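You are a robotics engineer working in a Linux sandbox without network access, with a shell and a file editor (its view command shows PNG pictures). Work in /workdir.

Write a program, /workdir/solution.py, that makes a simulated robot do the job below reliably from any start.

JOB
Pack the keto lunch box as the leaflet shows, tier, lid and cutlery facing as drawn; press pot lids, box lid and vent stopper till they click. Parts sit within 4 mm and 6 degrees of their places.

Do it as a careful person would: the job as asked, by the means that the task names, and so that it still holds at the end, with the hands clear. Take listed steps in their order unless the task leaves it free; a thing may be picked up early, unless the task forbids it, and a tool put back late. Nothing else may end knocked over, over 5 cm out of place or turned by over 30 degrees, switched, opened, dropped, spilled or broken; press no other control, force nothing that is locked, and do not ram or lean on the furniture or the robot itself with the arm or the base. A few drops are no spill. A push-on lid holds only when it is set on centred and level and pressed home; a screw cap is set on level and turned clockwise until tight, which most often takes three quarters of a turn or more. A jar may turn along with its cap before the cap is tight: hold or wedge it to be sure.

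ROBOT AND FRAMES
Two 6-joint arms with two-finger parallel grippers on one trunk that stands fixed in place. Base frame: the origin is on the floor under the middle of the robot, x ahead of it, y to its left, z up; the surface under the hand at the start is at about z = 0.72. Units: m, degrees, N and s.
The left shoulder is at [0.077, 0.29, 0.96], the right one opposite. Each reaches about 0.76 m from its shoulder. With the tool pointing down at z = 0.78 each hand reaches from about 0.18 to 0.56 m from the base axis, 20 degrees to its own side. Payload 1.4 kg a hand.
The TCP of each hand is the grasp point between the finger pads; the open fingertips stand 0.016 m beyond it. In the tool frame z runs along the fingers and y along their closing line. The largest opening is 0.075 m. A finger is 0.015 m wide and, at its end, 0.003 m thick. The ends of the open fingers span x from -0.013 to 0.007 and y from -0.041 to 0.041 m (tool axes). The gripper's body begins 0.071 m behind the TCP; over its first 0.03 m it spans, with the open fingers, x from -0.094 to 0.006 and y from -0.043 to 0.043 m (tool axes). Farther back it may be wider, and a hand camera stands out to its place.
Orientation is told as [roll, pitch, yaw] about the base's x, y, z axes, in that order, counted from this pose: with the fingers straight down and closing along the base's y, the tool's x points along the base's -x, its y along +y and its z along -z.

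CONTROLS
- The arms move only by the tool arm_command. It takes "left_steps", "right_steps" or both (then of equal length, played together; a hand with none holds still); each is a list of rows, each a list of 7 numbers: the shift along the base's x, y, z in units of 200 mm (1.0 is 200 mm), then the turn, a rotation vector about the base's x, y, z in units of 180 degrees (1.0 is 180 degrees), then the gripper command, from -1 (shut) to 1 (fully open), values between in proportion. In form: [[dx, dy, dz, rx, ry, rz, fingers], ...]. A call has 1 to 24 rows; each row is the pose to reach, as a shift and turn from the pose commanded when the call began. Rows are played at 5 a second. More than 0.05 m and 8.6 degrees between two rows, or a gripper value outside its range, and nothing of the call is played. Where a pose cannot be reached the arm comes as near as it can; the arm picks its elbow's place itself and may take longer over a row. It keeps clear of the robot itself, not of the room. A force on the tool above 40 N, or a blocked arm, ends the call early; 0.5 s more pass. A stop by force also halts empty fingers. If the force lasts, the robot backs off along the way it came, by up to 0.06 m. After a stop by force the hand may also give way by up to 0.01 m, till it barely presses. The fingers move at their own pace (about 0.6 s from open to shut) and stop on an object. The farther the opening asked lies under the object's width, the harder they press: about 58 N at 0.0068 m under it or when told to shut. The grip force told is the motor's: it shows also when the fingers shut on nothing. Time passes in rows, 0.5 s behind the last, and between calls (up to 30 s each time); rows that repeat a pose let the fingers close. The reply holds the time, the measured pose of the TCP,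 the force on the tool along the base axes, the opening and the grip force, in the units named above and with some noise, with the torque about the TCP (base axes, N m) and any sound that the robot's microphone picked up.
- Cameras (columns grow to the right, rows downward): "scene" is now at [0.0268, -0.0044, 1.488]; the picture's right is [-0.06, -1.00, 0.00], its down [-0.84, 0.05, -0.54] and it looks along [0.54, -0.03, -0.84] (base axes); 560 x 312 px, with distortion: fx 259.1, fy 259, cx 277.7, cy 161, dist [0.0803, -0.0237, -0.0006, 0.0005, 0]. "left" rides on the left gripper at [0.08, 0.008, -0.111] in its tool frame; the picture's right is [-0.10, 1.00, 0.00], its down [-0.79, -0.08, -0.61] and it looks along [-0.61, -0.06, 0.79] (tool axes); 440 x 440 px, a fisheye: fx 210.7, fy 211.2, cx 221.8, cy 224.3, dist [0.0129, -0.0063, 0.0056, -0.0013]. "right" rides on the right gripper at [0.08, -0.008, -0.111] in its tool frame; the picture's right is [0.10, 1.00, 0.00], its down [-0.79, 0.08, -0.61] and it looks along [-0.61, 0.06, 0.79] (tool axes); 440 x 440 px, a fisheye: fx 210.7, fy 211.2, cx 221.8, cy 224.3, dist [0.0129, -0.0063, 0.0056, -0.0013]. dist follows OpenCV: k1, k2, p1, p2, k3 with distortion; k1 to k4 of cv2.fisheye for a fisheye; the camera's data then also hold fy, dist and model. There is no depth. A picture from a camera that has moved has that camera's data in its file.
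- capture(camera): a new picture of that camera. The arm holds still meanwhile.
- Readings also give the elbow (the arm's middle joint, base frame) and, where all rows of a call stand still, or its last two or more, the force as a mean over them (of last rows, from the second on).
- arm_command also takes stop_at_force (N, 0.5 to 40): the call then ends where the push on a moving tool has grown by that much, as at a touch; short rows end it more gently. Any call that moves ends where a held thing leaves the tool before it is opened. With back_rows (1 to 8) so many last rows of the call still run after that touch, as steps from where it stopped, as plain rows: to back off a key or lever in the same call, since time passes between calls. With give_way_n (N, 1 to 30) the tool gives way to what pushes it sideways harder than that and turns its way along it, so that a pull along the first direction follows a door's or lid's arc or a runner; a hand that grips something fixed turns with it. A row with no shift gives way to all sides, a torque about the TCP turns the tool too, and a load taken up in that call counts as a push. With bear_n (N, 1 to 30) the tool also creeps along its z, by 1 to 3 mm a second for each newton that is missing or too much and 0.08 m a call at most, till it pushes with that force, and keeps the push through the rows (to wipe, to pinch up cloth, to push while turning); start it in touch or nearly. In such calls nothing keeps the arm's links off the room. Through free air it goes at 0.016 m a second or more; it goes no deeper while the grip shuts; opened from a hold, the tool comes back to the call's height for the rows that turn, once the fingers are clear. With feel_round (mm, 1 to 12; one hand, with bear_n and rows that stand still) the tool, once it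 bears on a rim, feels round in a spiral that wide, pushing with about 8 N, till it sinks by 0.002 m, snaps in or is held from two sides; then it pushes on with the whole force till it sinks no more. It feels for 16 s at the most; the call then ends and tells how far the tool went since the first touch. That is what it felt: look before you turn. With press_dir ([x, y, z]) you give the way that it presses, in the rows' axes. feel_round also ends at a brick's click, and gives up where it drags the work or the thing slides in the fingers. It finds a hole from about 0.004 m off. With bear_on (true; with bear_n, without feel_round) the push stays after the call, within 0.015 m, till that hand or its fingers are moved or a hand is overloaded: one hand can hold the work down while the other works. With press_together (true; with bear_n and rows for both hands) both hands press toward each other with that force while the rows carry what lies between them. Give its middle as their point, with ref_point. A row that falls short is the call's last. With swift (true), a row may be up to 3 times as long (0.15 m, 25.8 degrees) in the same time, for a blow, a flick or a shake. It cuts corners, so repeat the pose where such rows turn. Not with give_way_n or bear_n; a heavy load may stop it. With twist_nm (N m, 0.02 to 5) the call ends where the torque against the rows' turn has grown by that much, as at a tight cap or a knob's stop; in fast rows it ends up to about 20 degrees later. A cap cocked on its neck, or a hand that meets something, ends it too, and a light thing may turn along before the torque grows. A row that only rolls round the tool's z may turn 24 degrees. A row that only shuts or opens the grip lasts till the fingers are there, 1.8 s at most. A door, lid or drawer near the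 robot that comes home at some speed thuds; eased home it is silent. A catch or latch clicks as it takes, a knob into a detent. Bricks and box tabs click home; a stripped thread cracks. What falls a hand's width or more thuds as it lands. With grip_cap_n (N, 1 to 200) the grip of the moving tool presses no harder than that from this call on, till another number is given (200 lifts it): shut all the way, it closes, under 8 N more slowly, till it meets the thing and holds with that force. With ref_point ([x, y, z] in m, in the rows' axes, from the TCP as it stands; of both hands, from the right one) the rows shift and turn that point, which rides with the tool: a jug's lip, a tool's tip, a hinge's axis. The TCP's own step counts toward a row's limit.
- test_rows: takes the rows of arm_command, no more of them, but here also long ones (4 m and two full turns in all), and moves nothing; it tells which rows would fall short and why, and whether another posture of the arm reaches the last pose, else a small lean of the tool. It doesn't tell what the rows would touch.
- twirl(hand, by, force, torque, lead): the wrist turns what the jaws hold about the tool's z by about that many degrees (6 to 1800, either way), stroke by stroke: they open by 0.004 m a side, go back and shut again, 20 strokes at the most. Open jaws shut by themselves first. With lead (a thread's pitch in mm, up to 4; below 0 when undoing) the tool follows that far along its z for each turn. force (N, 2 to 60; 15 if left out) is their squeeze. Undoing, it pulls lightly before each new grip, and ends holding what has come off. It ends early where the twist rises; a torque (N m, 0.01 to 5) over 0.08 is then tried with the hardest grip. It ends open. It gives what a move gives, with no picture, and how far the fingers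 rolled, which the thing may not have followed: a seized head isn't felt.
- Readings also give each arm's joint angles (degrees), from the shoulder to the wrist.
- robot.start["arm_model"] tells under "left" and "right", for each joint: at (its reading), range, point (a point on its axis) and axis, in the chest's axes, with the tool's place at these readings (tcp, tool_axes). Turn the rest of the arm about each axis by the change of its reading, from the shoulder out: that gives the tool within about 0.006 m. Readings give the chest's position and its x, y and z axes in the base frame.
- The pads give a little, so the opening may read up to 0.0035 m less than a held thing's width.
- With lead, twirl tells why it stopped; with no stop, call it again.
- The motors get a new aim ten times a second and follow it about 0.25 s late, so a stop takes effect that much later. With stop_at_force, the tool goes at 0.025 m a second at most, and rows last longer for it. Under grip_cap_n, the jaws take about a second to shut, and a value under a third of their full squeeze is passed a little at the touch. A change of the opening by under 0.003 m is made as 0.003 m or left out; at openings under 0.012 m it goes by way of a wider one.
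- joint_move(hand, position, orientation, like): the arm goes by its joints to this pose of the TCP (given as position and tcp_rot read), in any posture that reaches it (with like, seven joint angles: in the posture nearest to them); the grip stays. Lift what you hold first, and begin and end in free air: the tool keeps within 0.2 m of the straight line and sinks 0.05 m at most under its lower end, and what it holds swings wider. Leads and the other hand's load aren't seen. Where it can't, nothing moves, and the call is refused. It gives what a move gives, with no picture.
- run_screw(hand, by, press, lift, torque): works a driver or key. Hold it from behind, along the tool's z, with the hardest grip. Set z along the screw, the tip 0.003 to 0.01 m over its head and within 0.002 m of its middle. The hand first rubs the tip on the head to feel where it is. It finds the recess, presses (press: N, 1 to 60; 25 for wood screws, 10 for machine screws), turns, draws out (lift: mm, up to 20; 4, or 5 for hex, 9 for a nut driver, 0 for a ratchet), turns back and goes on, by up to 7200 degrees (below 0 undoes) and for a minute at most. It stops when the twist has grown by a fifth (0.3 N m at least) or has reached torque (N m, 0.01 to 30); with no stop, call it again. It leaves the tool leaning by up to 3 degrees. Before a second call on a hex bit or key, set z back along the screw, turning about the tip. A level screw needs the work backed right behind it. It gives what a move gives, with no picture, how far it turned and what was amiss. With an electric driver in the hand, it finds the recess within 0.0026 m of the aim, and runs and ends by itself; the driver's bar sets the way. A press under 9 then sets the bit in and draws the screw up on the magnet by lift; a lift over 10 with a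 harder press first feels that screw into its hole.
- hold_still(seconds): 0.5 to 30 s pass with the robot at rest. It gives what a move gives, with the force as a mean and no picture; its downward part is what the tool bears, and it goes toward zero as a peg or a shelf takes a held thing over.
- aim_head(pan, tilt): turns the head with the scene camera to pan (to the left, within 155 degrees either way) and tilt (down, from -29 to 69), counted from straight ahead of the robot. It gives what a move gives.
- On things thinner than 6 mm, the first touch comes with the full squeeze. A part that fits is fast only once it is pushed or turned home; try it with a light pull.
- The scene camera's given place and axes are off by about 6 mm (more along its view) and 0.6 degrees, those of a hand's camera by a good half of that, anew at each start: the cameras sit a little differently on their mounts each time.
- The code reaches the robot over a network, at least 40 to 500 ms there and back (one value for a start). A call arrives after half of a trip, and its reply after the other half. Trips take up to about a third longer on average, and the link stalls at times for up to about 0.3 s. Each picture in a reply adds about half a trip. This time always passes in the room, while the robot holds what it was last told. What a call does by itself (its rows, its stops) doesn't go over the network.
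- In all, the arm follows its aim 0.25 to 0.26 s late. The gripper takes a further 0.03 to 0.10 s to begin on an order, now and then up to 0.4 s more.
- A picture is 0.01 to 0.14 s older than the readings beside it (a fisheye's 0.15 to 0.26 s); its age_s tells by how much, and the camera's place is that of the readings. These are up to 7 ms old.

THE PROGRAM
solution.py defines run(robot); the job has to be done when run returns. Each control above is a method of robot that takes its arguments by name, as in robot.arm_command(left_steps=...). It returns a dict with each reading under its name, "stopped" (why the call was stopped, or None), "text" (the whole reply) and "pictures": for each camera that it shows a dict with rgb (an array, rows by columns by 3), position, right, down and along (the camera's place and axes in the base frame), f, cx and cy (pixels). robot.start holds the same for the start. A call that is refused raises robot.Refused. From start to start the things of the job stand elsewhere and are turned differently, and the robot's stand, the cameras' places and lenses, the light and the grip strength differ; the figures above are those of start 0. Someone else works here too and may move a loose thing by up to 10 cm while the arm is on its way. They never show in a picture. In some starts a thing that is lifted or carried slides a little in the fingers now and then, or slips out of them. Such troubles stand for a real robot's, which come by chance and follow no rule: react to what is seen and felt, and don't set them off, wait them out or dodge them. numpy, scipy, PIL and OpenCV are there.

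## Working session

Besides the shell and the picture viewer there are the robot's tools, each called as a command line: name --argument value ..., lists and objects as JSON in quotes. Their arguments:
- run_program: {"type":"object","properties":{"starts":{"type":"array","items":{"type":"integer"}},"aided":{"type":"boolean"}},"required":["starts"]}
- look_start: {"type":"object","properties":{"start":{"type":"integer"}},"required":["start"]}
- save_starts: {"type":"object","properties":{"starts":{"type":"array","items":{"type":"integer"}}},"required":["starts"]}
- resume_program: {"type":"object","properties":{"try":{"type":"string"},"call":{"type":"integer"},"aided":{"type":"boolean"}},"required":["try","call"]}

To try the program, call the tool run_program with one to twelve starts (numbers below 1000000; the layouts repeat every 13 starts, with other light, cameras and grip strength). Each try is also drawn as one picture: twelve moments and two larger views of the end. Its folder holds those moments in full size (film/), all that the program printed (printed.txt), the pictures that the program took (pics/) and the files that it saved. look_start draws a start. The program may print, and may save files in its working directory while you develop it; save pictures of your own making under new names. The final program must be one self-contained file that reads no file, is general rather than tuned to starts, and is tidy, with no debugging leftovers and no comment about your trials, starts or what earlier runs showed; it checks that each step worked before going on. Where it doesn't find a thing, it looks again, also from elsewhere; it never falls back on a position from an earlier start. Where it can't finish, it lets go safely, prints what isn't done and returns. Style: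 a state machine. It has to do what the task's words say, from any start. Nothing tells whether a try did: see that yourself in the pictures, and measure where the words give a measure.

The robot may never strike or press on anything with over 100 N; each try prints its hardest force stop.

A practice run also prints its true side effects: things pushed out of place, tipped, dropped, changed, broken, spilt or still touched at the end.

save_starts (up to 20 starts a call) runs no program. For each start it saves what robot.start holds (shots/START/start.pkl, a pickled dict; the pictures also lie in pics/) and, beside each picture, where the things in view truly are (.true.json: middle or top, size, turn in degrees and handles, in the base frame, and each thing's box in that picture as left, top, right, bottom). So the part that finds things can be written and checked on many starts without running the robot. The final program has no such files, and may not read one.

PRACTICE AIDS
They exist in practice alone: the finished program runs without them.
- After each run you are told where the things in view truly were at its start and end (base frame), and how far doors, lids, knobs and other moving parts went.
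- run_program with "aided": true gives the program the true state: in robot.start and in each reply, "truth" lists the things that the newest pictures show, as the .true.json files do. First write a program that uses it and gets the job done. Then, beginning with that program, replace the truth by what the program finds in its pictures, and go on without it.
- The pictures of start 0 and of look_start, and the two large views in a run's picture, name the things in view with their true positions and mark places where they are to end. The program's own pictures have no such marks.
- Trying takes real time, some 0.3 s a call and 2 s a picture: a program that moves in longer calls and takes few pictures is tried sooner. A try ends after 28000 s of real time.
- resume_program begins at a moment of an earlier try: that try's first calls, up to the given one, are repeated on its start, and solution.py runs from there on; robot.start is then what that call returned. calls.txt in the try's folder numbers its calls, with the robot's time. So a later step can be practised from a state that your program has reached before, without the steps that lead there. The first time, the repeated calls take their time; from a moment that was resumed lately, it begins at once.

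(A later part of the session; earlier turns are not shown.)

```bash
cd /workdir && cat src/80_job.py; cat dev/hook.py dev/lib.py dev/mk.py
```

```text
# ---------------------------------------------------------------- the job

class Job:
    """The state machine. Each state is a method that returns the next state."""
    STATION = np.array([0.335, -0.38])  # where the right arm packs the box with ease
    RELAY = np.array([0.31, 0.04])  # where both arms reach
    PARKS = dict(left=pose([0.25, 0.47, 0.98], tool(0)), right=pose([0.25, -0.5, 0.98], tool(0)))
    VIEWS = [("left", pose([0.5, 0.38, 0.93], tool(10, 12))), ("left", pose([0.48, 0.15, 0.92], tool(-35, 12))),
             ("right", pose([0.51, -0.47, 0.92], tool(-20, 15))), ("right", pose([0.5, -0.28, 0.9], tool(25, 12))),
             ("right", pose([0.47, -0.08, 0.92], tool(20, 15)))]

    def __init__(self, robot):
        self.steps = leaflet()
        self.bench = Bench(robot, [step.name for step in self.steps])
        self.arm = self.bench.arms["right"]
        self.done = self.attempts = self.stops = 0
        self.step = self.thing = self.base = self.place = self.grasp = self.spare = self.origin = None
        self.relaying = False

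    # ---- poses

    @property
    def goal(self):
        return self.base.pose @ self.place if self.base else self.place

    @property
    def root(self):
        """The box, on which the base rides."""
        return self.steps[0].thing

    @property
    def entry(self):
        return 0.015 if self.relaying else self.step.entry

    @property
    def clicks(self):
        """Whether the thing is to be pressed home where it is going."""
        return self.step.click and not self.relaying

    @property
    def taking(self):
        """The tool's pose for the grasp."""
        return self.thing.levelled(apply(self.grasp, PINCH)) @ self.grasp

    @property
    def held(self):
        return self.thing is not None and self.thing.held

    @property
    def proud(self):
        """How high the thing stands above where it is to be set down."""
        return (self.thing.pose - self.setting(self.goal))[2, 3]

    @property
    def caught(self):
        """Whether the thing rests on the rim of its seat."""
        limit = (5.2 if self.step.click else 3) * MM
        return self.base is not None and self.thing.lift(self.setting(self.goal)) > limit

    @property
    def gripping(self):
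        """Whether the fingers rest on something as wide as the thing."""
        return self.arm.width > 1.2 * MM and abs(self.arm.width - GRIPS[self.thing.name].width) < 7 * MM

    @property
    def secure(self):
        """Whether the thing is in the hand and, unless it is only to be laid down, was seen there."""
        return self.gripping and (self.thing.seen or self.base is None)

    def setting(self, goal, height=0.0, aside=3 * MM):
        """The pose in which the thing is brought down on a goal, that high above it. A thing that is tipped comes
        down `aside` toward its high side."""
        if self.relaying or not self.step.tip:
            return shifted(goal, height * Z)
        outward = np.sign(dot(goal[:3, 0], self.base.pose[:3, 0]))
        edge = outward * self.thing.shape.low[0] * X
        tipped = pose(edge + outward * aside * X, rot(-outward * self.step.tip * DEG * Y)) @ pose(-edge)
        return shifted(goal @ tipped, height * Z)

    def carrying(self, T):
        """The tool's pose that brings the held thing to this pose."""
        return T @ inv(self.thing.local)

    def raised(self, T):
        """The pose straight above at which hand and load pass over everything."""
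        points = np.vstack(hand_points(self.arm.opening))
        margin = 0.025
        if self.held:
            points = np.vstack([points, apply(self.thing.local, self.thing.shape.corners)])
            margin += 0.04 * (self.thing.name == "box")
        lowest = apply(T, points)[:, 2].min()
        return shifted(T, max(0, self.bench.top(self.thing if self.held else None) + margin - lowest) * Z)

    def travel(self, T):
        self.arm.move(self.raised(self.arm.pose), self.raised(T), T)

    def use(self, side):
        if self.arm.side != side:
            self.travel(self.PARKS[self.arm.side])
            self.arm = self.bench.arms[side]

    def watch(self):
        self.bench.look(self.arm, *([self.root] if self.base else []), self.thing)

    def inspect(self, point, turn):
        """Brings the hand's camera steeply over a point, from a side that is turned so far off the arm's own."""
        way = point - self.arm.pivots[0]
        heading = np.arctan2(way[1], way[0]) / DEG + turn
        lean = np.interp(norm(way[:2]), [0.35, 0.6], [0, 25])
        self.travel(self.raised(pose(point + rot(heading * DEG * Z) @ [0.015, 0, 0], tool(heading, lean))))

    # ---- choosing a grasp

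    def merit(self, arm, T, hand, own, push):
        """How well the arm reaches a pose of the tool, and pushes there, with room round the hand; None where it
        doesn't."""
        fingers, body = hand
        points = apply(T, np.vstack(hand))
        room = min(self.bench.room(points, [self.thing]), apply(T, body)[:, 2].min() - TABLE - 0.012,
                   self.thing.shape.gap(apply(inv(own) @ T, body)))
        joints = arm.posture(T) if room > -0.5 * MM else None
        if joints is None or arm.posture(shifted(T, 0.06 * Z)) is None:
            return None
        leeway = min(arm.leeway(joints), arm.leeway(joints + arm.strain(joints, -push * Z, own[:3, 3])))
        if leeway < 0.012:
            return None
        spare = min(np.minimum(joints - arm.limits[:, 0], arm.limits[:, 1] - joints).min() / DEG, leeway / (2 * MM) - 6)
        return 8 * np.tanh(room / (6 * MM)) + 4 * np.tanh(spare / 7) - abs(joints[5]) - 2 * abs(joints[4] - np.pi / 2)

    def best_turn(self, arm, T, grasp, spare, setting=lambda T: T, push=0):
        """The merit of the best among the turns that leave a thing at this pose looking the same, and that turn."""
        hand, options = hand_points(GRIPS[self.thing.name].width, spare), []
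        for turn in range(0, 360, self.thing.shape.period or 12):
            own = setting(T @ pose(yaw=turn))
            merit = self.merit(arm, own @ grasp, hand, own, push)
            if merit is not None:
                options.append((merit, turn))
        return max(options, default=None)

    def choose_grasp(self, arm, spare):
        """Settles on the grasp that suits best both where the thing is, with the fingers open by that much to
        spare, and where it goes. What is to be pressed is held upright, as a leaning tool slides off."""
        hold, options = GRIPS[self.thing.name], []
        leans, liked, push = (range(-8, 9, 4), -4, PUSHES[-1]) if self.clicks else (range(-8, 49, 4), 4, 0)
        for x, y, heading in hold.spots:
            for lean in leans:
                pinch = np.array([x * MM, y * MM, hold.height])
                grasp = pose(pinch, tool(heading, lean)) @ pose(-PINCH)
                pick = self.best_turn(arm, self.thing.levelled(pinch), grasp, spare)
                put = pick and self.best_turn(arm, self.goal, grasp, 0.006, self.setting, push)
                if put:
                    cost = abs(lean - liked) / 6 + np.hypot(x, y) / 8
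                    options.append((pick[0] + put[0] - cost, pose(yaw=pick[1]) @ grasp, put[1] - pick[1]))
        if options:
            _, self.grasp, turn = max(options, key=lambda option: option[0])
            self.place, self.spare = self.place @ pose(yaw=turn), spare
        return bool(options)

    # ---- states

    def survey(self):
        """Finds the things with the head's camera, and gauges both arms on them."""
        bench = self.bench
        for side, arm in bench.arms.items():
            arm.move(self.PARKS[side])
        bench.capture()
        bench.find()
        for side, view in self.VIEWS:
            self.use(side)
            self.travel(view)
            bench.look(self.arm)
            bench.find()
        return self.next_step

    def next_step(self):
        if self.done == len(self.steps):
            return self.finish
        self.step = step = self.steps[self.done]
        if step.thing is None:
            taken = [other.thing for other in self.steps]
            free = [thing for thing in self.bench.things if thing.name == step.name and thing not in taken]
            step.thing = min(free, key=lambda thing: (not thing.known, norm(thing.position[:2] - self.STATION)))
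        self.thing = step.thing
        step.tries += 1
        if step.tries > 8:
            return self.finish
        return self.plan if self.thing.known else self.seek

    def seek(self):
        """Looks for the step's thing from all sides."""
        bench = self.bench
        self.travel(self.PARKS[self.arm.side])
        bench.look(None)
        for side, view in self.VIEWS[::-1]:
            bench.find(height=5)
            if self.thing.known:
                break
            self.use(side)
            self.travel(view)
            bench.look(self.arm)
        return self.next_step

    def plan(self):
        """Picks the arm and the grasp. What can't be taken to its place in one grasp is first laid down near by."""
        step, bench = self.step, self.bench
        ways = [("right", False)] + [("right", True), ("left", True)] * (step.name not in UNSTEADY)
        for side, self.relaying in ways:
            for spare in (0.017, 0.007):
                if self.relaying or step.base is None:
                    self.base = None
                    self.place = bench.free_spot(self.thing, self.RELAY if self.relaying else self.STATION)
                else:
                    self.base, self.place = self.steps[step.base].thing, step.place
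                if self.choose_grasp(bench.arms[side], spare):
                    self.use(side)
                    return self.approach
        self.thing.known = False
        return self.next_step

    def approach(self):
        """Hovers over the thing and makes sure of its pose."""
        arm, thing, bench = self.arm, self.thing, self.bench
        arm.opening = 0.075
        self.travel(self.raised(self.taking))
        before = thing.pose
        bench.look(arm, thing)
        if thing.seen:
            bench.face(thing)
        else:
            thing.known = False
            x, y = thing.position[:2]
            bench.find((x - 0.13, x + 0.13, y - 0.13, y + 0.13), 3)
        moved = untwist(inv(before) @ thing.pose)
        if not thing.known or norm(moved[:3]) > 0.012 or abs(moved[5]) > 10 * DEG:
            return self.next_step
        return self.pick

    def pick(self):
        arm, thing, bench, hold = self.arm, self.thing, self.bench, GRIPS[self.thing.name]
        arm.opening = min(0.075, hold.width + self.spare)
        arm.ease(shifted(self.taking, (thing.shape.high[2] - hold.height + 0.012) * Z), 3 * MM, 2)
        before = thing.position
        bench.look(arm, thing)
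        if not thing.seen or norm(thing.position - before) > 8 * MM:
            return self.next_step
        arm.ease(self.taking, 1.7 * MM)
        self.origin, self.attempts, arm.clicks = thing.pose, 0, 0
        arm.shut(hold.force)
        if not self.gripping:
            return self.withdraw
        thing.clamp(arm, self.grasp)
        bench.look(arm)
        arm.glide(shifted(arm.pose, 0.025 * Z), 10, 0.6)
        return self.carry

    def carry(self):
        arm, thing, bench = self.arm, self.thing, self.bench
        arm.move(self.raised(arm.pose))
        bench.look(arm, thing)
        if not self.secure:
            return self.lost
        hover = self.raised(self.carrying(self.setting(self.goal)))
        if thing.shape.reach > 0.1 and self.base:
            hover = hover @ pose(np.copysign(0.06, thing.local[1, 3]) * Y)
        self.travel(hover)
        self.watch()
        if not self.secure:
            return self.lost
        arm.ease(self.raised(self.carrying(self.setting(self.goal, self.entry))), 3 * MM, 2)
        return self.align

    def align(self):
        """Brings the thing just above its place."""
        arm = self.arm
        within = 1.1 * MM if self.base else 5 * MM
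        for _ in range(4):
            arm.ease(self.carrying(self.setting(self.goal, self.entry)), within)
            self.watch()
            if not self.secure:
                return self.lost
            if norm(arm.miss(self.carrying(self.setting(self.goal, self.entry)))[:2]) < 1.2 * within:
                break
        return self.lower

    def lower(self):
        """Lets the thing down in stages, and starts anew where it catches on something."""
        arm, seat = self.arm, 0 if self.clicks else -1.2 * MM
        self.attempts += 1
        for height in [*np.arange(self.entry - 0.012, 0.035, -0.012), seat]:
            arm.glide(self.carrying(self.setting(self.goal, height)), 12, 0.8)
            if self.proud > max(height, 0) + 8 * MM:
                break
        if self.step.tip and not self.relaying:
            arm.glide(self.carrying(self.setting(self.goal, -2 * MM, -1.5 * MM)), 10, 0.8)
        self.watch()
        if self.caught:
            arm.rub(self.carrying(self.setting(self.goal, self.proud)), 2, self.thing.position, 5 * MM)
            arm.glide(self.carrying(self.setting(self.goal, seat)), 8, 0.8)
            self.watch()
        if self.caught and self.attempts < 4:
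            arm.glide(shifted(arm.pose, (self.entry - self.proud) * Z), 10, 0.6)
            return self.align
        return self.press if self.clicks and not self.caught else self.release

    def press(self):
        """Presses the thing home, harder and harder till it clicks."""
        for force in PUSHES:
            if not self.arm.clicks and not self.caught:
                self.arm.press(self.carrying(self.goal), force, self.goal[:3, 3])
                self.watch()
        return self.release

    def release(self):
        thing = self.thing
        self.arm.relax()
        thing.unclamp(self.base)
        if self.base:
            self.root.loosen(self.root.variance(0.5, 0, 0, 0.3))
        self.withdraw()
        return self.check

    def withdraw(self):
        arm = self.arm
        arm.open(max(arm.width + 0.008, 0.016))
        arm.glide(shifted(arm.pose, 0.03 * Z), 12, 0.6)
        arm.move(self.raised(arm.pose))
        return self.next_step

    def check(self):
        """Looks from several sides whether the thing sits in its place."""
        thing = self.thing
        thing.settle(self.place[2, 3])
        self.watch()
        for turn in (-50, 50) if self.base else ():
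            self.inspect(thing.position, turn)
            self.watch()
            if thing.seen and thing.error(self.place) < 0.5:
                break
        if self.relaying or not thing.seen or (self.base and thing.error(self.place) > 0.8):
            return self.next_step
        if self.clicks and not self.arm.clicks:
            return self.next_step
        self.done, thing.packed = self.done + 1, True
        return self.next_step

    def lost(self):
        """Lays a thing back that has slid out of sight in the fingers, or gives up one that has left them."""
< truncated lines 348-361 >
...t self.held:
            arm.open(max(arm.opening, arm.width + 0.008))
        arm.move(shifted(arm.pose, 0.03 * Z), pace=0.015)
        arm.move(self.raised(arm.pose))
        arm.glide(arm.pose)
        arm.stay()
        if self.held:
            return self.carry if self.gripping else self.lost
        return self.next_step if self.step else self.survey

    def finish(self):
        if self.done < len(self.steps):
            print("not done:", ", ".join(step.name for step in self.steps[self.done:]))
        return self.put_back if self.held else self.park

    def put_back(self):
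        self.travel(self.carrying(shifted(self.origin, 0.015 * Z)))
        self.arm.glide(self.carrying(self.origin))
        return self.let_go

    def let_go(self):
        self.thing.unclamp(None)
        self.withdraw()
        return self.park

    def park(self):
        self.travel(self.PARKS[self.arm.side])

    def advance(self, state):
        """Runs a state and gives the next one."""
        try:
            return state()
        except (Stopped, self.bench.robot.Refused):
            return {self.put_back: self.let_go, self.let_go: self.park, self.park: None}.get(state, self.recover)


def run(robot):
    job = Job(robot)
    state = job.survey
    while state:
        state = job.advance(state)
import os, pickle, time, traceback, builtins
np.set_printoptions(precision=1,suppress=True,linewidth=200)
NAMES={'upper tier':'tier','dip pot':'pot','hard boiled egg':'egg','waxed cheese round':'cheese','lunch fork':'fork','lunch spoon':'spoon','egg cradle':'cradle'}
LOG=None if globals().get('OFFLINE') else open('log.txt','w')
def log(*a): builtins.print(*a,file=LOG,flush=True)
def show(d): return f'{d[:3]*1e3}{d[3:]/DEG}'
class Spy:
    def __init__(s,r): s.r=r; s.start=r.start; s.Refused=r.Refused; s.n=0; s.truth=r.start.get('truth'); s.t=0; s.data=[]; s.tape=[]
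    def __getattr__(s,name):
        def call(**k):
            rep=getattr(s.r,name)(**k); s.n+=1; s.truth=rep.get('truth') or s.truth; s.t=rep.get('t',s.t)
            if OPT.get('tape'): s.tape.append((name,k,rep))
            if name in('arm_command','joint_move'):
                extra=[l for l in rep['text'].split('\n') if l.strip() and not l.startswith(('t:','left_','right_','chest ','head pan','left joints','right joints','truth'))]; s.F=rep['right_force']
                o={a:b for a,b in k.items() if 'steps' not in a}; h='left' if 'left_steps' in k or k.get('hand')=='left' else 'right'
                if extra or o: log(f'    #{s.n}',o,extra,'w',rep[h+'_gripper_width'],'g',rep[h+'_finger_force'],'F',rep[h+'_force'])
            return rep
        return call
FITS=[]
_fit=Belief.fit
def fit_(self,picture,*a,**k):
    f=_fit(self,picture,*a,**k)
    if f:
        key=tuple(id(t) for t in a[1]); FITS[:]=[x for x in FITS if x[0]!=key]; FITS.append((key,f))
    return f
Belief.fit=fit_
_look=Bench.look
def look_(self,arm,*sus,**k):
    del FITS[:]; before=[t.local for t in sus]; cam0=arm.pose if arm else np.eye(4)
    _look(self,arm,*sus,**k); spy=self.robot; J=spy.job
    im=cv2.resize((self.picture.rgb*1.25)[...,::-1].clip(0,255).astype(np.uint8),None,fx=1.5,fy=1.5,interpolation=cv2.INTER_CUBIC)
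    for p,f in FITS:
        for q,w in zip(f.rim.pixel,f.share): cv2.circle(im,tuple(int(v) for v in ((q+.5)*1.5-.5)*16),10,(0,255,0) if w>.5 else (0,0,255),-1,cv2.LINE_AA,4)
    cv2.putText(im,f'{spy.n} {spy.state}',(5,18),0,.6,(255,255,255)); cv2.imwrite(f'o{spy.n:04d}.jpg',im[:500])
    msg=f'  look #{spy.n} cam{(arm.position-cam0[:3,3])*1e3 if arm else ""}'
    for t,b in zip(sus,before):
        msg+=f' | {t.name} {t.shown} {t.match:.2f} d{show(untwist(inv(b)@t.local))}'
    if J.thing is not None and J.thing.known and spy.truth:
        c=apply(J.thing.pose,Z*J.thing.shape.high[2]/2); tr=[t for t in spy.truth if NAMES.get(t['name'],t['name'])==J.thing.name]
        if tr:
            t=min(tr,key=lambda t:norm(c-t['centre'])); msg+=f" | err{(c-t['centre'])*1e3} tilt {tilt_of(J.thing.pose):.1f}/{t['tilt']}"
    if J.thing is not None and J.place is not None and spy.state not in('approach','pick','seek','survey'): msg+=' | off'+show(untwist(inv(J.goal)@J.thing.pose))+f' lift {J.thing.lift(J.setting(J.goal))*1e3:.1f} Fz {J.arm.reply[J.arm.side+"_force"][2]} w {J.arm.width*1e3:.1f}'
    log(msg)
Bench.look=look_
_ease=Arm.glide
def glide_(self,goal,*a,**k):
    _ease(self,goal,*a,**k); log(f'    glide #{self.robot.n} miss',show(self.miss(goal)),'bias',show(self.bias),'F',self.reply[self.side+'_force'])
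Arm.glide=glide_
for _n in('press','rub'):
    def _w(n,f):
        def g(self,goal,*a): f(self,goal,*a); log(f'    {n} #{self.robot.n} {a[0]} N miss',show(self.miss(goal)),'F',self.reply[self.side+'_force'])
        return g
    setattr(Arm,_n,_w(_n,getattr(Arm,_n)))
def report(J,spy):
    for t in J.bench.things:
        c=apply(t.pose,Z*t.shape.high[2]/2); tr=[u for u in (spy.start.get('truth') or []) if NAMES.get(u['name'],u['name'])==t.name]
        log('   ',t.name,t.known,c*1e3,f'{yaw_of(t.pose):.1f}',(c-min(tr,key=lambda u:norm(c-u['centre']))['centre'])*1e3 if tr else '')
import io,zlib,base64,sys,types
class Pk(pickle.Pickler):
    def persistent_id(s,o):
        if isinstance(o,Spy): return ('spy',)
        if isinstance(o,Shape): return ('shape',next((n for n,v in SHAPES.items() if v is o),int(np.sign(o.middle[1]))))
        if isinstance(o,Picture): return ('pic',{**o.__dict__,'rgb':cv2.imencode('.png',(o.rgb*o.light).round().astype(np.uint8))[1].tobytes()})
def dumps(o): f=io.BytesIO(); Pk(f).dump(o); return zlib.compress(f.getvalue(),1)
def loads(b,spy=None):
    class Un(pickle.Unpickler):
        def find_class(s,m,n): return globals()[n] if m==Job.__module__ or m=='<run_path>' else super().find_class(m,n)
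        def persistent_load(s,p):
            if p[0]=='spy': return spy
            if p[0]=='shape': return SHAPES[p[1]] if p[1] in SHAPES else finger_shape(p[1])
            o=Picture.__new__(Picture); o.__dict__.update(p[1]); o.rgb=cv2.imdecode(np.frombuffer(o.rgb,np.uint8),1).astype(np.float32)/np.float32(o.light); return o
    return Un(io.BytesIO(zlib.decompress(b))).load()
_pi=Picture.__init__
def pi_(s,d,light=1.0): _pi(s,d,light); s.light=light
Picture.__init__=pi_
_cap=Bench.capture
def cap_(self,arm=None):
    _cap(self,arm)
    if OPT.get('dump'): open(f'l{self.robot.n:04d}.pkl','wb').write(dumps((self.robot.job,self.robot.state,self.robot.truth)))
Bench.capture=cap_
def run(robot):
    m=types.ModuleType(Job.__module__); m.__dict__.update(globals()); sys.modules[Job.__module__]=m
    spy=Spy(robot); t0=time.time()
    if 'resume' in OPT:
        J,name=loads(base64.b64decode(OPT['resume']),spy); spy.job=J; spy.n=OPT['call']; state=getattr(J,OPT.get('state',name))
        for a,b in zip(J.steps,leaflet()): a.place,a.entry,a.tip=b.place,b.entry,b.tip
        J.only=OPT.get('only',getattr(J,'only',None))
    else:
        J=spy.job=Job(spy); state=J.survey
        J.only=OPT.get('sets',{}).get(tuple(robot.start['left_position']))
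    try:
        while state:
            spy.state=state.__name__
            if spy.state=='next_step':
                while J.only and J.done<len(J.steps) and J.done not in J.only: J.done+=1
            if spy.state in('next_step','align','press','lower'):
                open(f's{spy.n:04d}.pkl','wb').write(dumps((J,spy.state)))
                if J.done>=OPT.get('stop',99): break
            log(f'{spy.state} {J.done} {J.thing.name if J.thing else ""} #{spy.n} t={spy.t:.0f} real={time.time()-t0:.0f}')
            state=J.advance(state)
            if spy.state=='survey': report(J,spy)
            if spy.state=='check' and spy.truth:
                for t in spy.truth:
                    if NAMES.get(t['name'],t['name'])==J.thing.name and norm(np.array(t['centre'])-J.thing.position)<.08: log('  truth',t['centre'],t['foot_top_z'],t['yaw'],t['tilt'])
            if spy.state=='plan' and J.grasp is not None:
                T=J.thing.pose@J.grasp; U=J.goal@J.grasp
                log('  grasp',J.arm.side,'lean %.0f'%np.degrees(np.arcsin(-T[2,0])),'yaw %.0f -> %.0f'%(wrap(yaw_of(T)+180),wrap(yaw_of(U)+180)),T[:3,3]*1e3,U[:3,3]*1e3)
    except Exception as e:
        log(traceback.format_exc()); builtins.print('CRASH',repr(e))
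    builtins.print('done',J.done,'real %.0f'%(time.time()-t0))
import pickle,os,sys,glob,time,json
for _f in sorted(glob.glob('/workdir/src/[0-8]*.py')): exec(compile(open(_f).read(),_f,'exec'))
np.set_printoptions(precision=2,suppress=True,linewidth=200)
def draw(pic,rim,s=2):
    im=cv2.resize(pic.rgb[...,::-1].clip(0,255).astype(np.uint8),None,fx=s,fy=s,interpolation=cv2.INTER_CUBIC)
    for p,w in zip(rim.pixel,getattr(rim,'share',np.ones(len(rim.pixel)))): cv2.circle(im,tuple(int(v) for v in ((p+.5)*s-.5)*16),12,(0,255,0) if w>.5 else (0,0,255),-1,cv2.LINE_AA,4)
    return im
def montage(ims,n,name='a'):
    ims=list(ims)+[ims[0]*0]*(-len(ims)%n); cv2.imwrite(f'/workdir/v/{name}.png',np.vstack([np.hstack(ims[i:i+n]) for i in range(0,len(ims),n)]))
NAMES={'upper tier':'tier','dip pot':'pot','hard boiled egg':'egg','waxed cheese round':'cheese','lunch fork':'fork','lunch spoon':'spoon','egg cradle':'cradle'}
def truth_list(things):
    return [(NAMES.get(t['name'],t['name']),pose([*t['centre'][:2],t['foot_top_z'][0]],yaw=t['yaw'])) for t in things]
def true_world(i):
    O=[]
    for f in sorted(glob.glob(f'/workdir/shots/{i%13}/pics/*.true.json')):
        for n,T in truth_list(json.load(open(f))['things']):
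            if not any(n==m and norm(T[:3,3]-U[:3,3])<.01 for m,U in O): O.append((n,T))
    d=dict(O); R=d['cradle']@pose([-.474,.28,0]); Tt=d['tier']
    return O+[('box',pose([.6053,-.0498,.72],yaw=-90)),('lid',Tt@pose([0,.1886,0])),('pot lid',R@pose([.6365,-.394,0])),('pot lid',R@pose([.6365,-.47,0])),('stopper',pose([.4645,-.1403,.728])),
      ('right tray',R@pose([.5543,-.4,-.008])),('middle tray',pose([.435,-.0506,.72])),('left tray',Tt@pose([0,.094,-.008]))]
def load_pics(d):
    out=[]
    for f in sorted(glob.glob(f'/workdir/runs/{d}/pics/*.png'),key=lambda f:(int(os.path.basename(f).split('_')[0]),f)):
        if not os.path.exists(f[:-3]+'json'): continue
        j=json.load(open(f[:-3]+'json')); j['rgb']=cv2.imread(f)[...,::-1]; b=os.path.basename(f)[:-4].split('_'); j['call']=int(b[0]); j['cam']=b[1]; out.append(j)
    return out
def start_of(i):
    class Rb: start=pickle.load(open(f'/workdir/shots/{i}/start.pkl','rb'))
    return Rb
def replay(run,i,extra=None):
    """EKF over a recorded tour; gives views with per-picture refitted poses of the things in the camera's frame"""
    B=Belief(); arms={h:Arm(B,start_of(i),h) for h in('left','right')}; things=[]
    for a in arms.values(): a.limits[2,0]=0.05
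    for n,T in true_world(i):
        if 'tray' in n: continue
        t=Thing(B,n,SHAPES[n]); s=spread(3,.3,.1,1) if n in('box','lid','pot lid','stopper') else spread(.4,.3,.1,.3)
        if n=='divider': s=np.array([.001,.002,.0003,.06,.002,.01])
        t.put(None,T,s); things.append(t)
    views=[]; pics=load_pics(run); light={}
    for p in pics:
        if p['cam']=='scene': continue
        light.setdefault(p['cam'],Picture(p).table_light())
    for p in pics:
        if p['cam']=='scene': continue
        a=arms[p['cam']]; pic=Picture(p,light[p['cam']]); T=pic.camera@inv(a.mount)
        e=a.errors.copy(); a.errors=e*0; q=a.posture(T); a.errors=e
        if q is None: q=a.inverse(T,a.joints)[0]
        a.wanted=q; a.arrive(T,q)
        before=a.camera.pose
        B.observe(pic,a.camera,things+a.fingers)
        views.append(dict(p=p,pic=pic,cam=p['cam'],call=p['call'],C=a.camera.pose,tool=a.pose,rim=B.rim,jump=untwist(inv(before)@a.camera.pose),
                          seen={k:(t.shown,round(t.match,2)) for k,t in enumerate(things) if t.shown>=10},rel=[inv(a.camera.pose)@t.pose for t in things]))
    return B,arms,things,views
def ortho(v,k,area,z,s=6,axes=(0,1,2)):
    T=v['rel'][k]; x=np.arange(area[0],area[1],1/s); y=np.arange(area[3],area[2],-1/s)
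    P=np.zeros((len(y),len(x),3)); P[...,axes[0]]=x; P[...,axes[1]]=y[:,None]; P[...,axes[2]]=z
    Q=apply(T,P*MM); px=v['pic'].project(Q); im=v['pic'].sample(px); ok=v['pic'].shows(px)&(Q[...,2]>0)
    return im*ok[...,None]
def grid(im,area,s=6,step=10,gain=1.0):
    im=np.ascontiguousarray((im*gain)[...,::-1].clip(0,255).astype(np.uint8)); o=im.copy()
    for x in range(int(np.ceil(area[0]/step))*step,int(area[1])+1,step):
        u=int((x-area[0])*s); cv2.line(o,(u,0),(u,im.shape[0]),(255,255,255),1); cv2.putText(im,str(x),(u+2,10),0,.35,(0,255,255))
    for y in range(int(np.ceil(area[2]/step))*step,int(area[3])+1,step):
        u=int((area[3]-y)*s); cv2.line(o,(0,u),(im.shape[1],u),(255,255,255),1); cv2.putText(im,str(y),(2,u-2),0,.35,(0,255,255))
    return cv2.addWeighted(im,.85,o,.15,0)
def load_views():
    V=pickle.load(open('/workdir/dev/views.pkl','rb'))
    for v in V: v['pic']=Picture(v['p'],v['light'])
    return V
def best_views(V,name,point,n,normal=Z,minmatch=.6,hide=True):
    R=[]
    for v in V:
        for k,nm in enumerate(v['names']):
            if nm!=name or v['match'][k]<minmatch: continue
            Q=apply(v['rel'][k],np.array(point)*MM); eye=inv(v['rel'][k])[:3,3]
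            if not v['pic'].shows(v['pic'].project(Q)) or Q[2]<0: continue
            if hide and any(SHAPES[m].hides(inv(T)[:3,3],apply(inv(T),Q[None]),-.001)[0] for m,T in zip(v['names'],v['rel'])): continue
            R.append((dot(unit(eye-np.array(point)*MM),normal)/norm(Q)**2,v,k))
    R.sort(key=lambda r:-r[0]); return [(v,k) for _,v,k in R[:n]]
class Tape:
    class Refused(Exception): pass
    def __init__(s,run): s.start,s.tape=pickle.load(open(f'/workdir/runs/{run}/tape.pkl','rb')); s.n=0
    def __getattr__(s,name):
        def call(**k):
            while s.tape[s.n][0]!=name:
                if name=='arm_command': return s.last
                s.n+=1
            s.n+=1; r=s.tape[s.n-1][2]
            if name=='arm_command': s.last=r
            return r
        return call
OFFLINE=True; OPT={}
_h=open('/workdir/dev/hook.py').read(); exec(_h[_h.index('import io,zlib'):_h.index('_cap=Bench')])
class Spy: pass
def look_at(run,call): return loads(open(glob.glob(f'/workdir/runs/{run}*')[0]+f'/l{call:04d}.pkl','rb').read())
# mk.py [key=value ...]  sets={start:[steps]}  resume=run:call
import sys,pickle,base64,glob,os
O={}
for a in sys.argv[1:]:
    k,v=a.split('=',1)
    if k=='sets': O[k]={tuple(pickle.load(open(f'/workdir/shots/{s}/start.pkl','rb'))['left_position']):l for s,l in eval(v).items()}
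    elif k=='resume':
        r,c=v.split(':'); O[k]=base64.b64encode(open(glob.glob(f'/workdir/runs/{r}*')[0]+f'/s{int(c):04d}.pkl','rb').read()).decode(); O['call']=int(c)
    else: O[k]=eval(v)
open('/workdir/dev/opt.py','w').write('OPT='+repr(O)+'\n'); os.system('/workdir/dev/build.sh hook.py opt.py')
```

```bash
cd /workdir && sed -n 335,372p src/80_job.py; cat dev/lg.sh dev/sm.py dev/zz.py dev/raw.py dev/rel.py dev/t20.py; ls runs | tail -12
```

```text
            self.inspect(thing.position, turn)
            self.watch()
            if thing.seen and thing.error(self.place) < 0.5:
                break
        if self.relaying or not thing.seen or (self.base and thing.error(self.place) > 0.8):
            return self.next_step
        if self.clicks and not self.arm.clicks:
            return self.next_step
        self.done, thing.packed = self.done + 1, True
        return self.next_step

    def lost(self):
        """Lays a thing back that has slid out of sight in the fingers, or gives up one that has left them."""
        if self.gripping:
            self.relaying, self.base, self.place = True, None, self.origin
            return self.carry
        self.thing.unclamp(None)
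        self.thing.known = False
        return self.withdraw

    def recover(self):
        """Gets clear after a move that was stopped, and takes the step up again."""
        arm = self.arm
        self.stops += 1
        if self.stops > 12:
            return self.finish
        if not self.held:
            arm.open(max(arm.opening, arm.width + 0.008))
        arm.move(shifted(arm.pose, 0.03 * Z), pace=0.015)
        arm.move(self.raised(arm.pose))
        arm.glide(arm.pose)
        arm.stay()
        if self.held:
            return self.carry if self.gripping else self.lost
        return self.next_step if self.step else self.survey

    def finish(self):
        if self.done < len(self.steps):
#!/bin/bash
# lg.sh RUN fromcall tocall [g]
f=$(ls -d /workdir/runs/$1*|head -1)/log.txt
python3 - "$f" $2 $3 $4 <<'P'
import sys,re
n=0
for l in open(sys.argv[1]):
    m=re.search(r'#(\d+)',l); n=int(m.group(1)) if m else n
    if not int(sys.argv[2])<=n<=int(sys.argv[3]): continue
    if len(sys.argv)<5 and ('glide' in l or "'grip_cap_n'" in l and "[]" in l): continue
    if re.match(r'    [a-z ]+ True',l): continue
    l=re.sub(r' real=\d+','',l); l=re.sub(r'\[ +','[',l); l=re.sub(r' +',' ',l); l=re.sub(r'-?0\. ','0 ',l); l=re.sub(r'-?0\.\]','0]',l); l=l.replace(' ]',']').replace('d[0 0 0][0 0 0]','d0')
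    print(l.rstrip()[:260])
P
# sm.py RUN... : one line per placing
import sys,glob,re
for r in sys.argv[1:]:
  for d in sorted(glob.glob(f'/workdir/runs/{r}*')):
    out=[]; cur=''
    for l in open(d+'/log.txt'):
        m=re.match(r'(\w+) (\d+) (.*?) ?#(\d+)',l)
        if m:
            s=m[1]
            if s=='next_step':
                if cur: out.append(cur)
                cur=f'{m[2]}#{m[4]}:'
            else: cur+={'plan':'','approach':'a','pick':'p','carry':'c','align':'A','lower':'L','press':'P','release':'r','check':'k','seek':'S','recover':'!','lost':'?','withdraw':'w','survey':''}.get(s,' '+s)
        elif 'rub #' in l: cur+='~'
        elif 'heard' in l: cur+='('+re.search(r"heard: ([^'\"]*)",l)[1]+')'
        elif 'Traceback' in l: cur+='CRASH'
    print(d.split('/')[-1],' '.join(o.replace('apcALrk','.') for o in out+[cur]))
from lib import *
# zz.py RUN:CALL:u:v:half ... raw zoom with believed outline (small dots)
ims=[]
for a in sys.argv[1:]:
    run,c,*r=a.split(':'); J,state,truth=look_at(run,int(c)); b=J.bench; t=J.thing; T=b.known
    rim=b.picture.outlines([x.shape for x in T+b.fingers],[inv(b.camera.pose)@x.pose for x in T+b.fingers],range(len(T)))
    if len(r)==3: u,v,h=map(int,r)
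    else: h=int(r[0]); u,v=b.picture.project(apply(inv(b.camera.pose)@t.pose,t.shape.middle)).astype(int).clip(h,439-h)
    s=400/(2*h); im=255*(b.picture.rgb/255*1.15).clip(0,1)**.8
    im=cv2.resize(im[v-h:v+h,u-h:u+h,::-1].astype(np.uint8),(400,400),interpolation=cv2.INTER_CUBIC)
    for p in rim.pixel: cv2.circle(im,tuple(int(x*16) for x in (p-[u-h,v-h]+.5)*s-.5),14,(0,255,0),-1,cv2.LINE_AA,4)
    cv2.putText(im,f'{run[-2:]} {c} {state}',(5,20),0,.6,(255,255,255)); ims.append(im)
montage(ims,min(3,len(ims)))
from lib import *
# raw.py half RUN:CALL ... : raw crops round the step's thing
h=int(sys.argv[1]); ims=[]
for a in sys.argv[2:]:
    run,c=a.split(':'); J,state,truth=look_at(run,int(c)); b=J.bench; t=J.thing
    p=b.picture.project(apply(inv(b.camera.pose)@t.pose,t.shape.middle)).astype(int).clip(h,439-h)
    im=(b.picture.rgb*1.2)[p[1]-h:p[1]+h,p[0]-h:p[0]+h,::-1].clip(0,255).astype(np.uint8); im=cv2.resize(im,(300,300),interpolation=cv2.INTER_CUBIC)
    cv2.putText(im,f'{c} {state}',(5,20),0,.6,(255,255,255)); ims.append(im)
montage(ims,4)
from lib import *
# rel.py RUN calls : free 6-dof fit of each thing in one picture; shift from the belief (base axes) and belief-truth
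def free_fit(b,t,s=3):
    V=t.variance(s,s,1.5,1.5); t.loosen(V); f=b.belief.fit(b.picture,b.camera,[t],b.others(t)); t.loosen(-V)
    if not f or not t.seen: return None
    P=t.variance(10,10,5,5)+np.eye(6)*1e-12; C=np.linalg.inv(np.linalg.inv(P)+f.weight); d=C@f.pull
    A=adjoint(pose(-t.shape.middle)); R=t.pose[:3,:3]; d=A@d; C=A@C@A.T
    return R@d[:3],R@d[3:],np.sqrt(np.diag(R@C[:3,:3]@R.T))
if __name__=='__main__':
  for c in sys.argv[2:]:
    J,state,truth=look_at(sys.argv[1],int(c)); b=J.bench; print(c,state,'cam',b.camera.position*1e3)
    for t in b.known:
        if not (t.packed or t is J.thing): continue
        r=free_fit(b,t)
        if r is None: continue
        m=apply(t.pose,Z*t.shape.high[2]/2); tr=[u for u in truth if NAMES.get(u['name'],u['name'])==t.name]
        e=(m+r[0]-min(tr,key=lambda u:norm(m-u['centre']))['centre'])*1e3 if tr else ''
        print('   %-9s n%3d m%.2f shift'%(t.name,t.shown,t.match),(r[0]*1e3).round(1),(r[1]/DEG).round(1),'sd',(r[2]*1e3).round(1),'fit-truth',np.round(e,1) if tr else '')
from lib import *
for run in sys.argv[1:]:
  for f in sorted(glob.glob(f'/workdir/runs/{run}/l*.pkl')):
    c=int(f[-8:-4]); J,state,truth=look_at(run,c); b=J.bench; t=J.thing
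    if t is None or state in('survey','seek'): continue
    sus=([J.root] if J.base and state in('align','lower','press','check') else [])+[t]
    steady=[x for x in b.known if not any(map(x.rides,sus))]
    b.belief.observe(b.picture,b.camera,steady,b.others(*steady))
    for i,x in enumerate(sus):
        g=[o for o in b.known if o.rides(x) and not any(map(o.rides,sus[i+1:]))]; R=[]; n=0
        for k in (0,.4,1,3):
            x.loosen(k*k*x.freedom); fit=b.belief.fit(b.picture,b.camera,g,b.others(*g)); x.loosen(-k*k*x.freedom)
            ok=fit and any(o.seen for o in g); n=n or (len(fit.rim.owner) if ok else 0)
            R.append((.6*n*fit.likeness-fit.surprise-2.5*k**.5-1.5*(k>0) if ok else -999,x.support))
        best=int(np.argmax([r[0] for r in R])); L=x.local; b.follow(x,g)
        if best: print(run,c,state,x.name,'best',best,'ev',[round(r[0]-R[best][0]) for r in R],'sup',[round(r[1]) for r in R],n,'d',(untwist(inv(L)@x.local)*[1e3,1e3,1e3,57,57,57]).round(1))
020_start1
020_start2
020_start3
020_start4
021_start13
021_start14
021_start17
021_start18
021_start19
021_start21
021_start22
021_start25
```

```bash
cd /workdir && python3 dev/sm.py 021; dev/lg.sh 021_start18 55 130 g | cut -c1-260
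```

```text
021_start13 0#15:. 1#38:. 2#63:. 3#93:. 4#123:. 5#150:. 6#178:. 7#204:. 8#232:. 9#261:. 9#283:apcAL~P(snap)rk 9#319:apcALPrk 9#357:apc!?w 9#372:S 9#386:S 9#400:S 9#414:S 9#428: finish park
021_start14 0#15:. 1#39:. 2#68:. 2#96: 2#96:S 2#98: 2#98:S 2#100: 2#100:S 2#102: 2#102: finish park
021_start17 0#15:. 1#41:. 2#65:. 2#97: 2#97:S 2#99: 2#99:S 2#101: 2#101:S 2#103: 2#103: finish park
021_start18 0#15:. 1#40:. 2#64:apc!?w 2#83:S 2#85: 2#85:S 2#87:ap 2#91:apcA?cALrk 2#122:apcA?cALrk 2#155:apcAL~AL~AL~AL~r!cAL~r!cAL~r!cAL~r!cAL~r!cAL~r!cAL~r!cAL~r!cAL~r!cAL~r!cAL~r!cAL~r! finish put_back let_go park
021_start19 0#15:. 1#41:. 2#65:. 3#94:. 4#121:. 5#149:. 6#176:. 7#208:. 8#237:. 9#265:. 9#288:apcALP(snap)rk 9#325:apcALPrk 9#366:apcAL~Prk 9#407:apcAL~AL~AL~Prk 9#468:apcAL~AL~AL~AL~rk 9#525:apcALPrk 9#562:apcALPrk 9#598: finish park
021_start21 0#15:. 1#38:. 2#64:. 3#94:. 4#121:. 5#146:. 6#174:. 7#201:. 8#231:apcAL~rk 8#272: 8#272:S 8#285:S 8#299:S 8#313:S 8#327:S 8#341:S 8#355: finish park
021_start22 0#15:. 1#39:. 2#63:. 3#94:. 4#120:. 5#146:. 6#175:. 7#202:. 8#230:. 9#257:. 9#279:apcALP(snap)rk 9#312:apcALPrk 9#348:apcALPrk 9#384:apcALPrk 9#419:apcALPrk 9#457:apcALPrk 9#496:apcALPrk 9#531: finish park
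021_start25 0#15:. 1#41:. 2#67:. 3#95:. 4#124:. 5#152:. 6#178:. 7#207:. 8#236:. 9#269:. 9#294:apcAL~Prk 9#331:apcALP(snap)rk 9#363:apcALPrk 9#400:apcALPrk 9#435:apcAL~AL~Prk 9#489:apcALPrk 9#524:apcALPrk 9#563: finish park
 look #55 cam[0 -0.6 0.4] | box 54 0.84 d[0.1 0 0.1][-0.1 -0.1 0] | cradle 129 0.84 d0 | err[0.2 4.8 0.1] tilt 0.3/1 | off[-0.3 -0.1 8.9][0.3 -0.1 -0.1] lift 9.2 Fz -0.7 w 5.1
lower 1 cradle #55 t=173
 glide #56 miss [-0.4 -0.6 -1.2][-0.1 0.1 -0.1] bias [0.8 0.2 1.4][0.1 -0.2 0.1] F [-1.7, 0.3, -0.5]
 look #57 cam[0.2 0 0.4] | box 47 0.80 d[0.1 0 0.1][0 0 0] | cradle 129 0.82 d0 | err[0 5.1 0.6] tilt 0.2/1 | off[-0.7 0.7 0.3][0.2 0.1 0.2] lift 0.7 Fz -0.5 w 5.1
release 1 cradle #57 t=179
 glide #60 miss [2.6 -0.3 2.4][-0.1 -0.6 -0.1] bias [0 0 0][0 0 0] F [0.9, -0.4, -0.3]
check 1 cradle #61 t=190
 look #62 cam[0.6 0.1 0.6] | box 119 0.90 d[0.1 0.1 0.2][0 0 0] | cradle 121 0.77 d[-0.3 0.4 -0.5][0.1 -0.1 0.1] | err[0.1 5.5 1.9] tilt 0.2/0 | off[-1.1 0.6 -0.5][0.1 -0.1 0.2] lift -0.3 Fz -2.7 w 16.1
 look #64 cam[0.6 0.7 0.3] | box 113 0.90 d[0.1 -0.2 0.1][0 0 0] | cradle 121 0.72 d[0.1 0.1 -0.4][0.1 -0.1 0] | err[0 5.3 1.6] tilt 0.3/0 | off[-1. 0.6 -1.][0.2 -0.2 0.2] lift -0.6 Fz -0.6 w 16.1
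 truth [0.339, -0.385, 0.748] [0.724, 0.772] -90.0 0
next_step 2 cradle #64 t=194
plan 2 ice pack #64 t=194
 grasp right lean 8 yaw -89 -> -0 [477.9 -440.6 750.7] [338.9 -460.8 749.9]
approach 2 ice pack #64 t=194
 look #66 cam[0.4 -0.1 0.1] | ice pack 92 0.89 d[0.4 -0.4 0.1][0 0 0] | err[2.5 2.5 -0.4] tilt 0.4/0
pick 2 ice pack #66 t=199
 glide #67 miss [-0.3 -0.2 -0.5][0 0 0.1] bias [0 0 0][0 0 0] F [0.4, 0.1, 0.0]
 look #69 cam[0.5 0 -0.5] | ice pack 61 0.87 d[0.1 -0.1 0.1][0 0 0.1] | err[2.4 2.6 -0.3] tilt 0.5/0
 glide #70 miss [1.8 0.4 2.4][-0.3 -0.2 0.1] bias [-0.2 -0.1 -0.3][0 0 0] F [0.4, 0.0, -0.2]
 glide #71 miss [0.9 -1.1 1.7][-0.1 -0.3 -0.2] bias [0.8 0.1 0.9][-0.2 -0.1 0.1] F [-0.6, -0.1, -0.1]
 #72 {'grip_cap_n': 200} [] w 0.0493 g 53.9 F [2.6, -0.8, 0.5]
 look #73 cam[0 -0.3 -0.2] | err[1.5 2.2 0] tilt 0.5/0
 glide #74 miss [4.8 0.1 7.3][-0.2 -1.2 0.1] bias [1.2 -0.5 1.8][-0.2 -0.3 0] F [-2.9, 1.2, -1.6]
carry 2 ice pack #74 t=226
 look #76 cam[0.5 0.2 0.1] | ice pack 48 0.83 d0 | err[1.6 3.3 0.5] tilt 2.8/2 | off[-23.7 129.2 83.6][-2.8 -1.1 -89.3] lift 83.2 Fz -3.0 w 49.3
 #77 {} ['stopped in row 13 (right hand): the held thing left the tool; the commanded pose is now the measured one'] w 0.0 g 37.6 F [-0.3, 0.2, 0.4]
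recover 2 ice pack #77 t=232
 glide #80 miss [0.8 1. 0.2][0 0 0] bias [0 0 0][0 0 0] F [-1.5, 0.3, 0.1]
lost 2 ice pack #80 t=241
withdraw 2 ice pack #80 t=241
 glide #82 miss [0.4 -0.4 2.8][-0.3 -0.4 -0.1] bias [0 0 0][0 0 0] F [3.2, -0.6, -0.3]
next_step 2 ice pack #83 t=249
seek 2 ice pack #83 t=249
 look #85 cam
next_step 2 ice pack #85 t=253
plan 2 ice pack #85 t=253
 grasp right lean 8 yaw 134 -> 0 [391.6 -464. 755.4] [286.6 60 743.2]
next_step 2 ice pack #85 t=253
seek 2 ice pack #85 t=253
 look #87 cam
next_step 2 ice pack #87 t=256
plan 2 ice pack #87 t=256
 grasp right lean 36 yaw -47 -> -0 [367.5 -439.9 749.9] [319.8 -460.6 748.5]
approach 2 ice pack #87 t=256
 look #89 cam[-0.6 -0.1 0.2] | ice pack 48 0.53 d[1.2 0.6 5.3][0 0 0.7] | err[-0.6 3.1 -37.1] tilt 0.0/39
pick 2 ice pack #89 t=262
 glide #90 miss [-1.3 -0.6 -1.5][0.2 0.2 -0.2] bias [0 0 0][0 0 0] F [-0.3, -0.5, -1.2]
 look #91 cam[0.4 -0.4 0.6] | ice pack 0 0.00 d[0 0 -0.1][0 0 0] | err[-0.6 3.1 -37.2] tilt 0.0/38
next_step 2 ice pack #91 t=268
plan 2 ice pack #91 t=268
 grasp right lean 32 yaw -46 -> -0 [368.2 -439.2 755.4] [320.7 -460.7 748.8]
approach 2 ice pack #91 t=268
 look #93 cam[0.3 0.6 0.1] | ice pack 49 0.53 d[0 0.1 0.9][0 0 0] | err[-0.7 3.1 -36.3] tilt 0.0/38
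pick 2 ice pack #93 t=271
 glide #94 miss [0.6 0.1 0][-0.2 0 0.2] bias [-0.6 -0.3 -0.8][0.1 0.1 -0.1] F [-0.4, 0.8, -0.3]
 look #95 cam[0.5 -0.3 0.5] | ice pack 24 0.41 d[-3.5 -1.1 0][0 0 -2.3] | err[-0.4 -0.1 -36.3] tilt 0.0/37
 glide #96 miss [-0.1 0.1 0][0 0.1 -0.1] bias [-0.4 -0.3 -0.7][0 0.1 0] F [-0.3, 0.3, 0.2]
 #97 {'grip_cap_n': 200} [] w 0.051 g 54.0 F [-0.5, 0.0, -0.4]
 look #98 cam[0.7 -0.4 0.7] | err[2.5 3.3 -36.9] tilt 0.2/38
 glide #99 miss [7.3 -2.5 6.6][-0.7 -1.7 -0.1] bias [-0.4 -0.2 -0.7][0 0.1 0] F [0.3, 0.6, -2.0]
carry 2 ice pack #99 t=293
 look #101 cam[0.3 0.4 0.2] | ice pack 32 0.52 d[0 0 0.1][0 0 0] | err[0.4 4.6 -36.7] tilt 3.4/35 | off[12.5 -26.2 86.4][3.3 -0.5 -47.6] lift 89.0 Fz -5.3 w 51.0
 look #103 cam[-0.3 0.4 0.1] | box 138 0.83 d[-0.1 0 0][0 0 0] | ice pack 32 0.45 d0 | err[2.1 -0.4 -36.2] tilt 10.5/32 | off[0.6 4.9 92.8][1.5 10.2 -0.2] lift 90.1 Fz -1.4 w 51.0
 glide #104 miss [4.7 -0.9 4.1][-0.6 -1.2 0.2] bias [-0.4 -0.2 -0.7][0 0.1 0] F [-0.5, 0.0, -0.9]
 glide #105 miss [2.1 -0.9 2.][-0.4 -0.4 0] bias [3.6 -1. 2.8][-0.5 -0.9 0.1] F [-2.4, 0.2, -2.2]
align 2 ice pack #105 t=311
 glide #106 miss [-0.6 -1. -1.3][0.1 0.2 0.1] bias [4.6 -1.4 3.8][-0.7 -1.1 0.2] F [0.0, -1.0, -0.3]
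 glide #107 miss [0 -0.5 -0.1][0 0.1 -0.1] bias [4.3 -2. 3.1][-0.6 -1. 0.2] F [-0.6, 0.4, -0.8]
 look #108 cam[-0.6 1.1 0] | box 108 0.86 d0 | ice pack 0 0.00 d0 | err[1.8 -1. -37.2] tilt 11.1/34 | off[-0.9 0.6 13.9][0 10.9 0.2] lift 9.3 Fz -0.8 w 51.0
lost 2 ice pack #108 t=322
carry 2 ice pack #108 t=322
 look #110 cam[-0.1 -0.3 0.2] | ice pack 32 0.49 d0 | err[2.9 -0.5 -37.2] tilt 10.8/33 | off[-34.8 25.4 85.3][-3.8 10.4 48.3] lift 90.8 Fz -5.2 w 51.0
 look #112 cam[0.5 0.2 0.5] | ice pack 32 0.48 d0 | err[4.5 3.6 -38.4] tilt 0.6/37 | off[-0.3 -0.3 86.9][-0.4 -0.4 0.7] lift 87.6 Fz -1.1 w 50.4
 glide #113 miss [0.3 0.7 1.][0.1 -0.1 -0.2] bias [4.3 -2.2 3.1][-0.6 -1. 0.1] F [-0.9, 0.4, -1.2]
align 2 ice pack #113 t=336
 glide #114 miss [0.3 0.2 -0.4][0.1 0 -0.2] bias [4.5 -1.8 3.6][-0.6 -1. 0] F [-0.1, -0.4, -1.3]
 look #115 cam[0 0.3 0.5] | ice pack 10 0.46 d0 | err[4.5 2.9 -40.4] tilt 0.2/35 | off[-0.1 0.1 15.9][-0.2 0 0.2] lift 16.1 Fz -1.3 w 49.7
lower 2 ice pack #115 t=341
 glide #116 miss [-0.9 1.1 -2.6][0 0.4 0] bias [4.6 -1.7 3.4][-0.5 -1. -0.1] F [-1.7, 0.0, -0.1]
 look #117 cam[0.4 0.5 0.2] | ice pack 0 0.00 d0 | err[4. 2.3 -40.6] tilt 0.5/35 | off[0.7 -1.4 1.7][-0.3 -0.4 0.1] lift 2.2 Fz -0.1 w 49.7
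release 2 ice pack #117 t=348
 glide #120 miss [1.8 -0.9 2.1][-0.1 -0.5 0] bias [0 0 0][0 0 0] F [0.4, 1.1, -1.9]
check 2 ice pack #121 t=358
 look #122 cam[0.2 -0.1 0.2] | ice pack 33 0.91 d[-5. -7.7 1.9][2.6 4.3 0] | err[7.5 -8.6 -33.5] tilt 5.1/33 | off[-5.7 -6.5 1.9][2.6 4.3 0] lift 6.6 Fz -2.4 w 57.6
 truth [0.372, -0.455, 0.778] [0.731, 0.824] 52.0 33
next_step 2 ice pack #122 t=358
plan 2 ice pack #122 t=358
 grasp right lean 33 yaw -45 -> -0 [368.5 -449.7 758.5] [320.1 -460.7 748.4]
approach 2 ice pack #122 t=358
 look #124 cam[0.6 0.3 0.1] | ice pack 33 0.90 d[-0.7 0 -0.4][0.2 1.8 -0.2] | err[7.2 -8.8 -33.9] tilt 6.7/33
pick 2 ice pack #124 t=360
 glide #125 miss [-0.2 -0.1 -0.8][0.2 0.1 0] bias [0 0 0][0 0 0] F [-0.3, 0.5, -0.3]
 look #126 cam[0.1 -0.1 0.4] | ice pack 32 0.81 d[-2.5 -0.7 1.1][1.9 -1.6 -2.9] | err[5.8 -11.4 -32.6] tilt 6.5/33
 glide #127 miss [1. -0.4 0.1][-0.3 -0.1 -0.1] bias [-0.1 0 -0.4][0.1 0.1 0] F [-0.8, 0.3, 0.4]
 #128 {'grip_cap_n': 200} [] w 0.0485 g 53.8 F [-0.9, -0.1, 1.0]
 look #129 cam[0 -0.2 0.5] | err[12.6 -8.9 -33.2] tilt 4.2/31
 glide #130 miss [5.3 -2.4 5.6][-0.6 -1.3 -0.2] bias [0.4 -0.2 -0.4][-0.1 0 -0.1] F [0.4, -0.9, -3.2]
carry 2 ice pack #130 t=381
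```

```bash
cd /workdir && grep -l "left the tool" runs/*/log.txt runs/*/printed.txt 2>/dev/null; grep -h -B3 "left the tool" runs/*/log.txt | cut -c1-200 | head -40; ls runs; ls runs/021_start18 | grep -v -E '^(l|s|o)[0-9]'
```

```text
runs/021_start13/log.txt
runs/021_start18/log.txt
  look #364 cam[-0.1 -0.4 -0.4]
    glide #365 miss [ 3.  -0.8  3.3][ 0.  -0.8 -0.2] bias [ 0.6  0.  -0.4][ 0.1 -0.1  0. ] F [-0.9, 0.5, -1.6]
carry 9 pot lid #365 t=1134 real=1880
    #366 {} ['stopped in row 3 (right hand): the held thing left the tool; the commanded pose is now the measured one'] w 0.0085 g 0.1 F [0.5, 0.5, 0.9]
--
    glide #74 miss [4.8 0.1 7.3][-0.2 -1.2  0.1] bias [ 1.2 -0.5  1.8][-0.2 -0.3  0. ] F [-2.9, 1.2, -1.6]
carry 2 ice pack #74 t=226 real=368
  look #76 cam[0.5 0.2 0.1] | ice pack 48 0.83 d[-0. -0.  0.][-0.  0.  0.] | err[1.6 3.3 0.5] tilt 2.8/2 | off[-23.7 129.2  83.6][ -2.8  -1.1 -89.3] lift 83.2 Fz -3.0 w 49.3
    #77 {} ['stopped in row 13 (right hand): the held thing left the tool; the commanded pose is now the measured one'] w 0.0 g 37.6 F [-0.3, 0.2, 0.4]
002_start0
003_start0
004_start0
005_start0
006_start0
007_start0
008_start0
008_start1
008_start5
009_start2
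009_start3
010_start2
011_start0
011_start2
012_start1
012_start10
012_start11
012_start12
012_start3
012_start4
012_start6
012_start7
012_start8
012_start9
013_start1
014_start0
014_start2
014_start3
014_start4
014_start5
015_start3
015_start5
015_start7
016_start3
016_start5
016_start7
017_start0
017_start3
018_start0
018_start2
018_start3
018_start4
018_start5
019_start1
020_start0
020_start1
020_start2
020_start3
020_start4
021_start13
021_start14
021_start17
021_start18
021_start19
021_start21
021_start22
021_start25
calls.txt
film
film.png
log.txt
pics
printed.txt
solution.py
```

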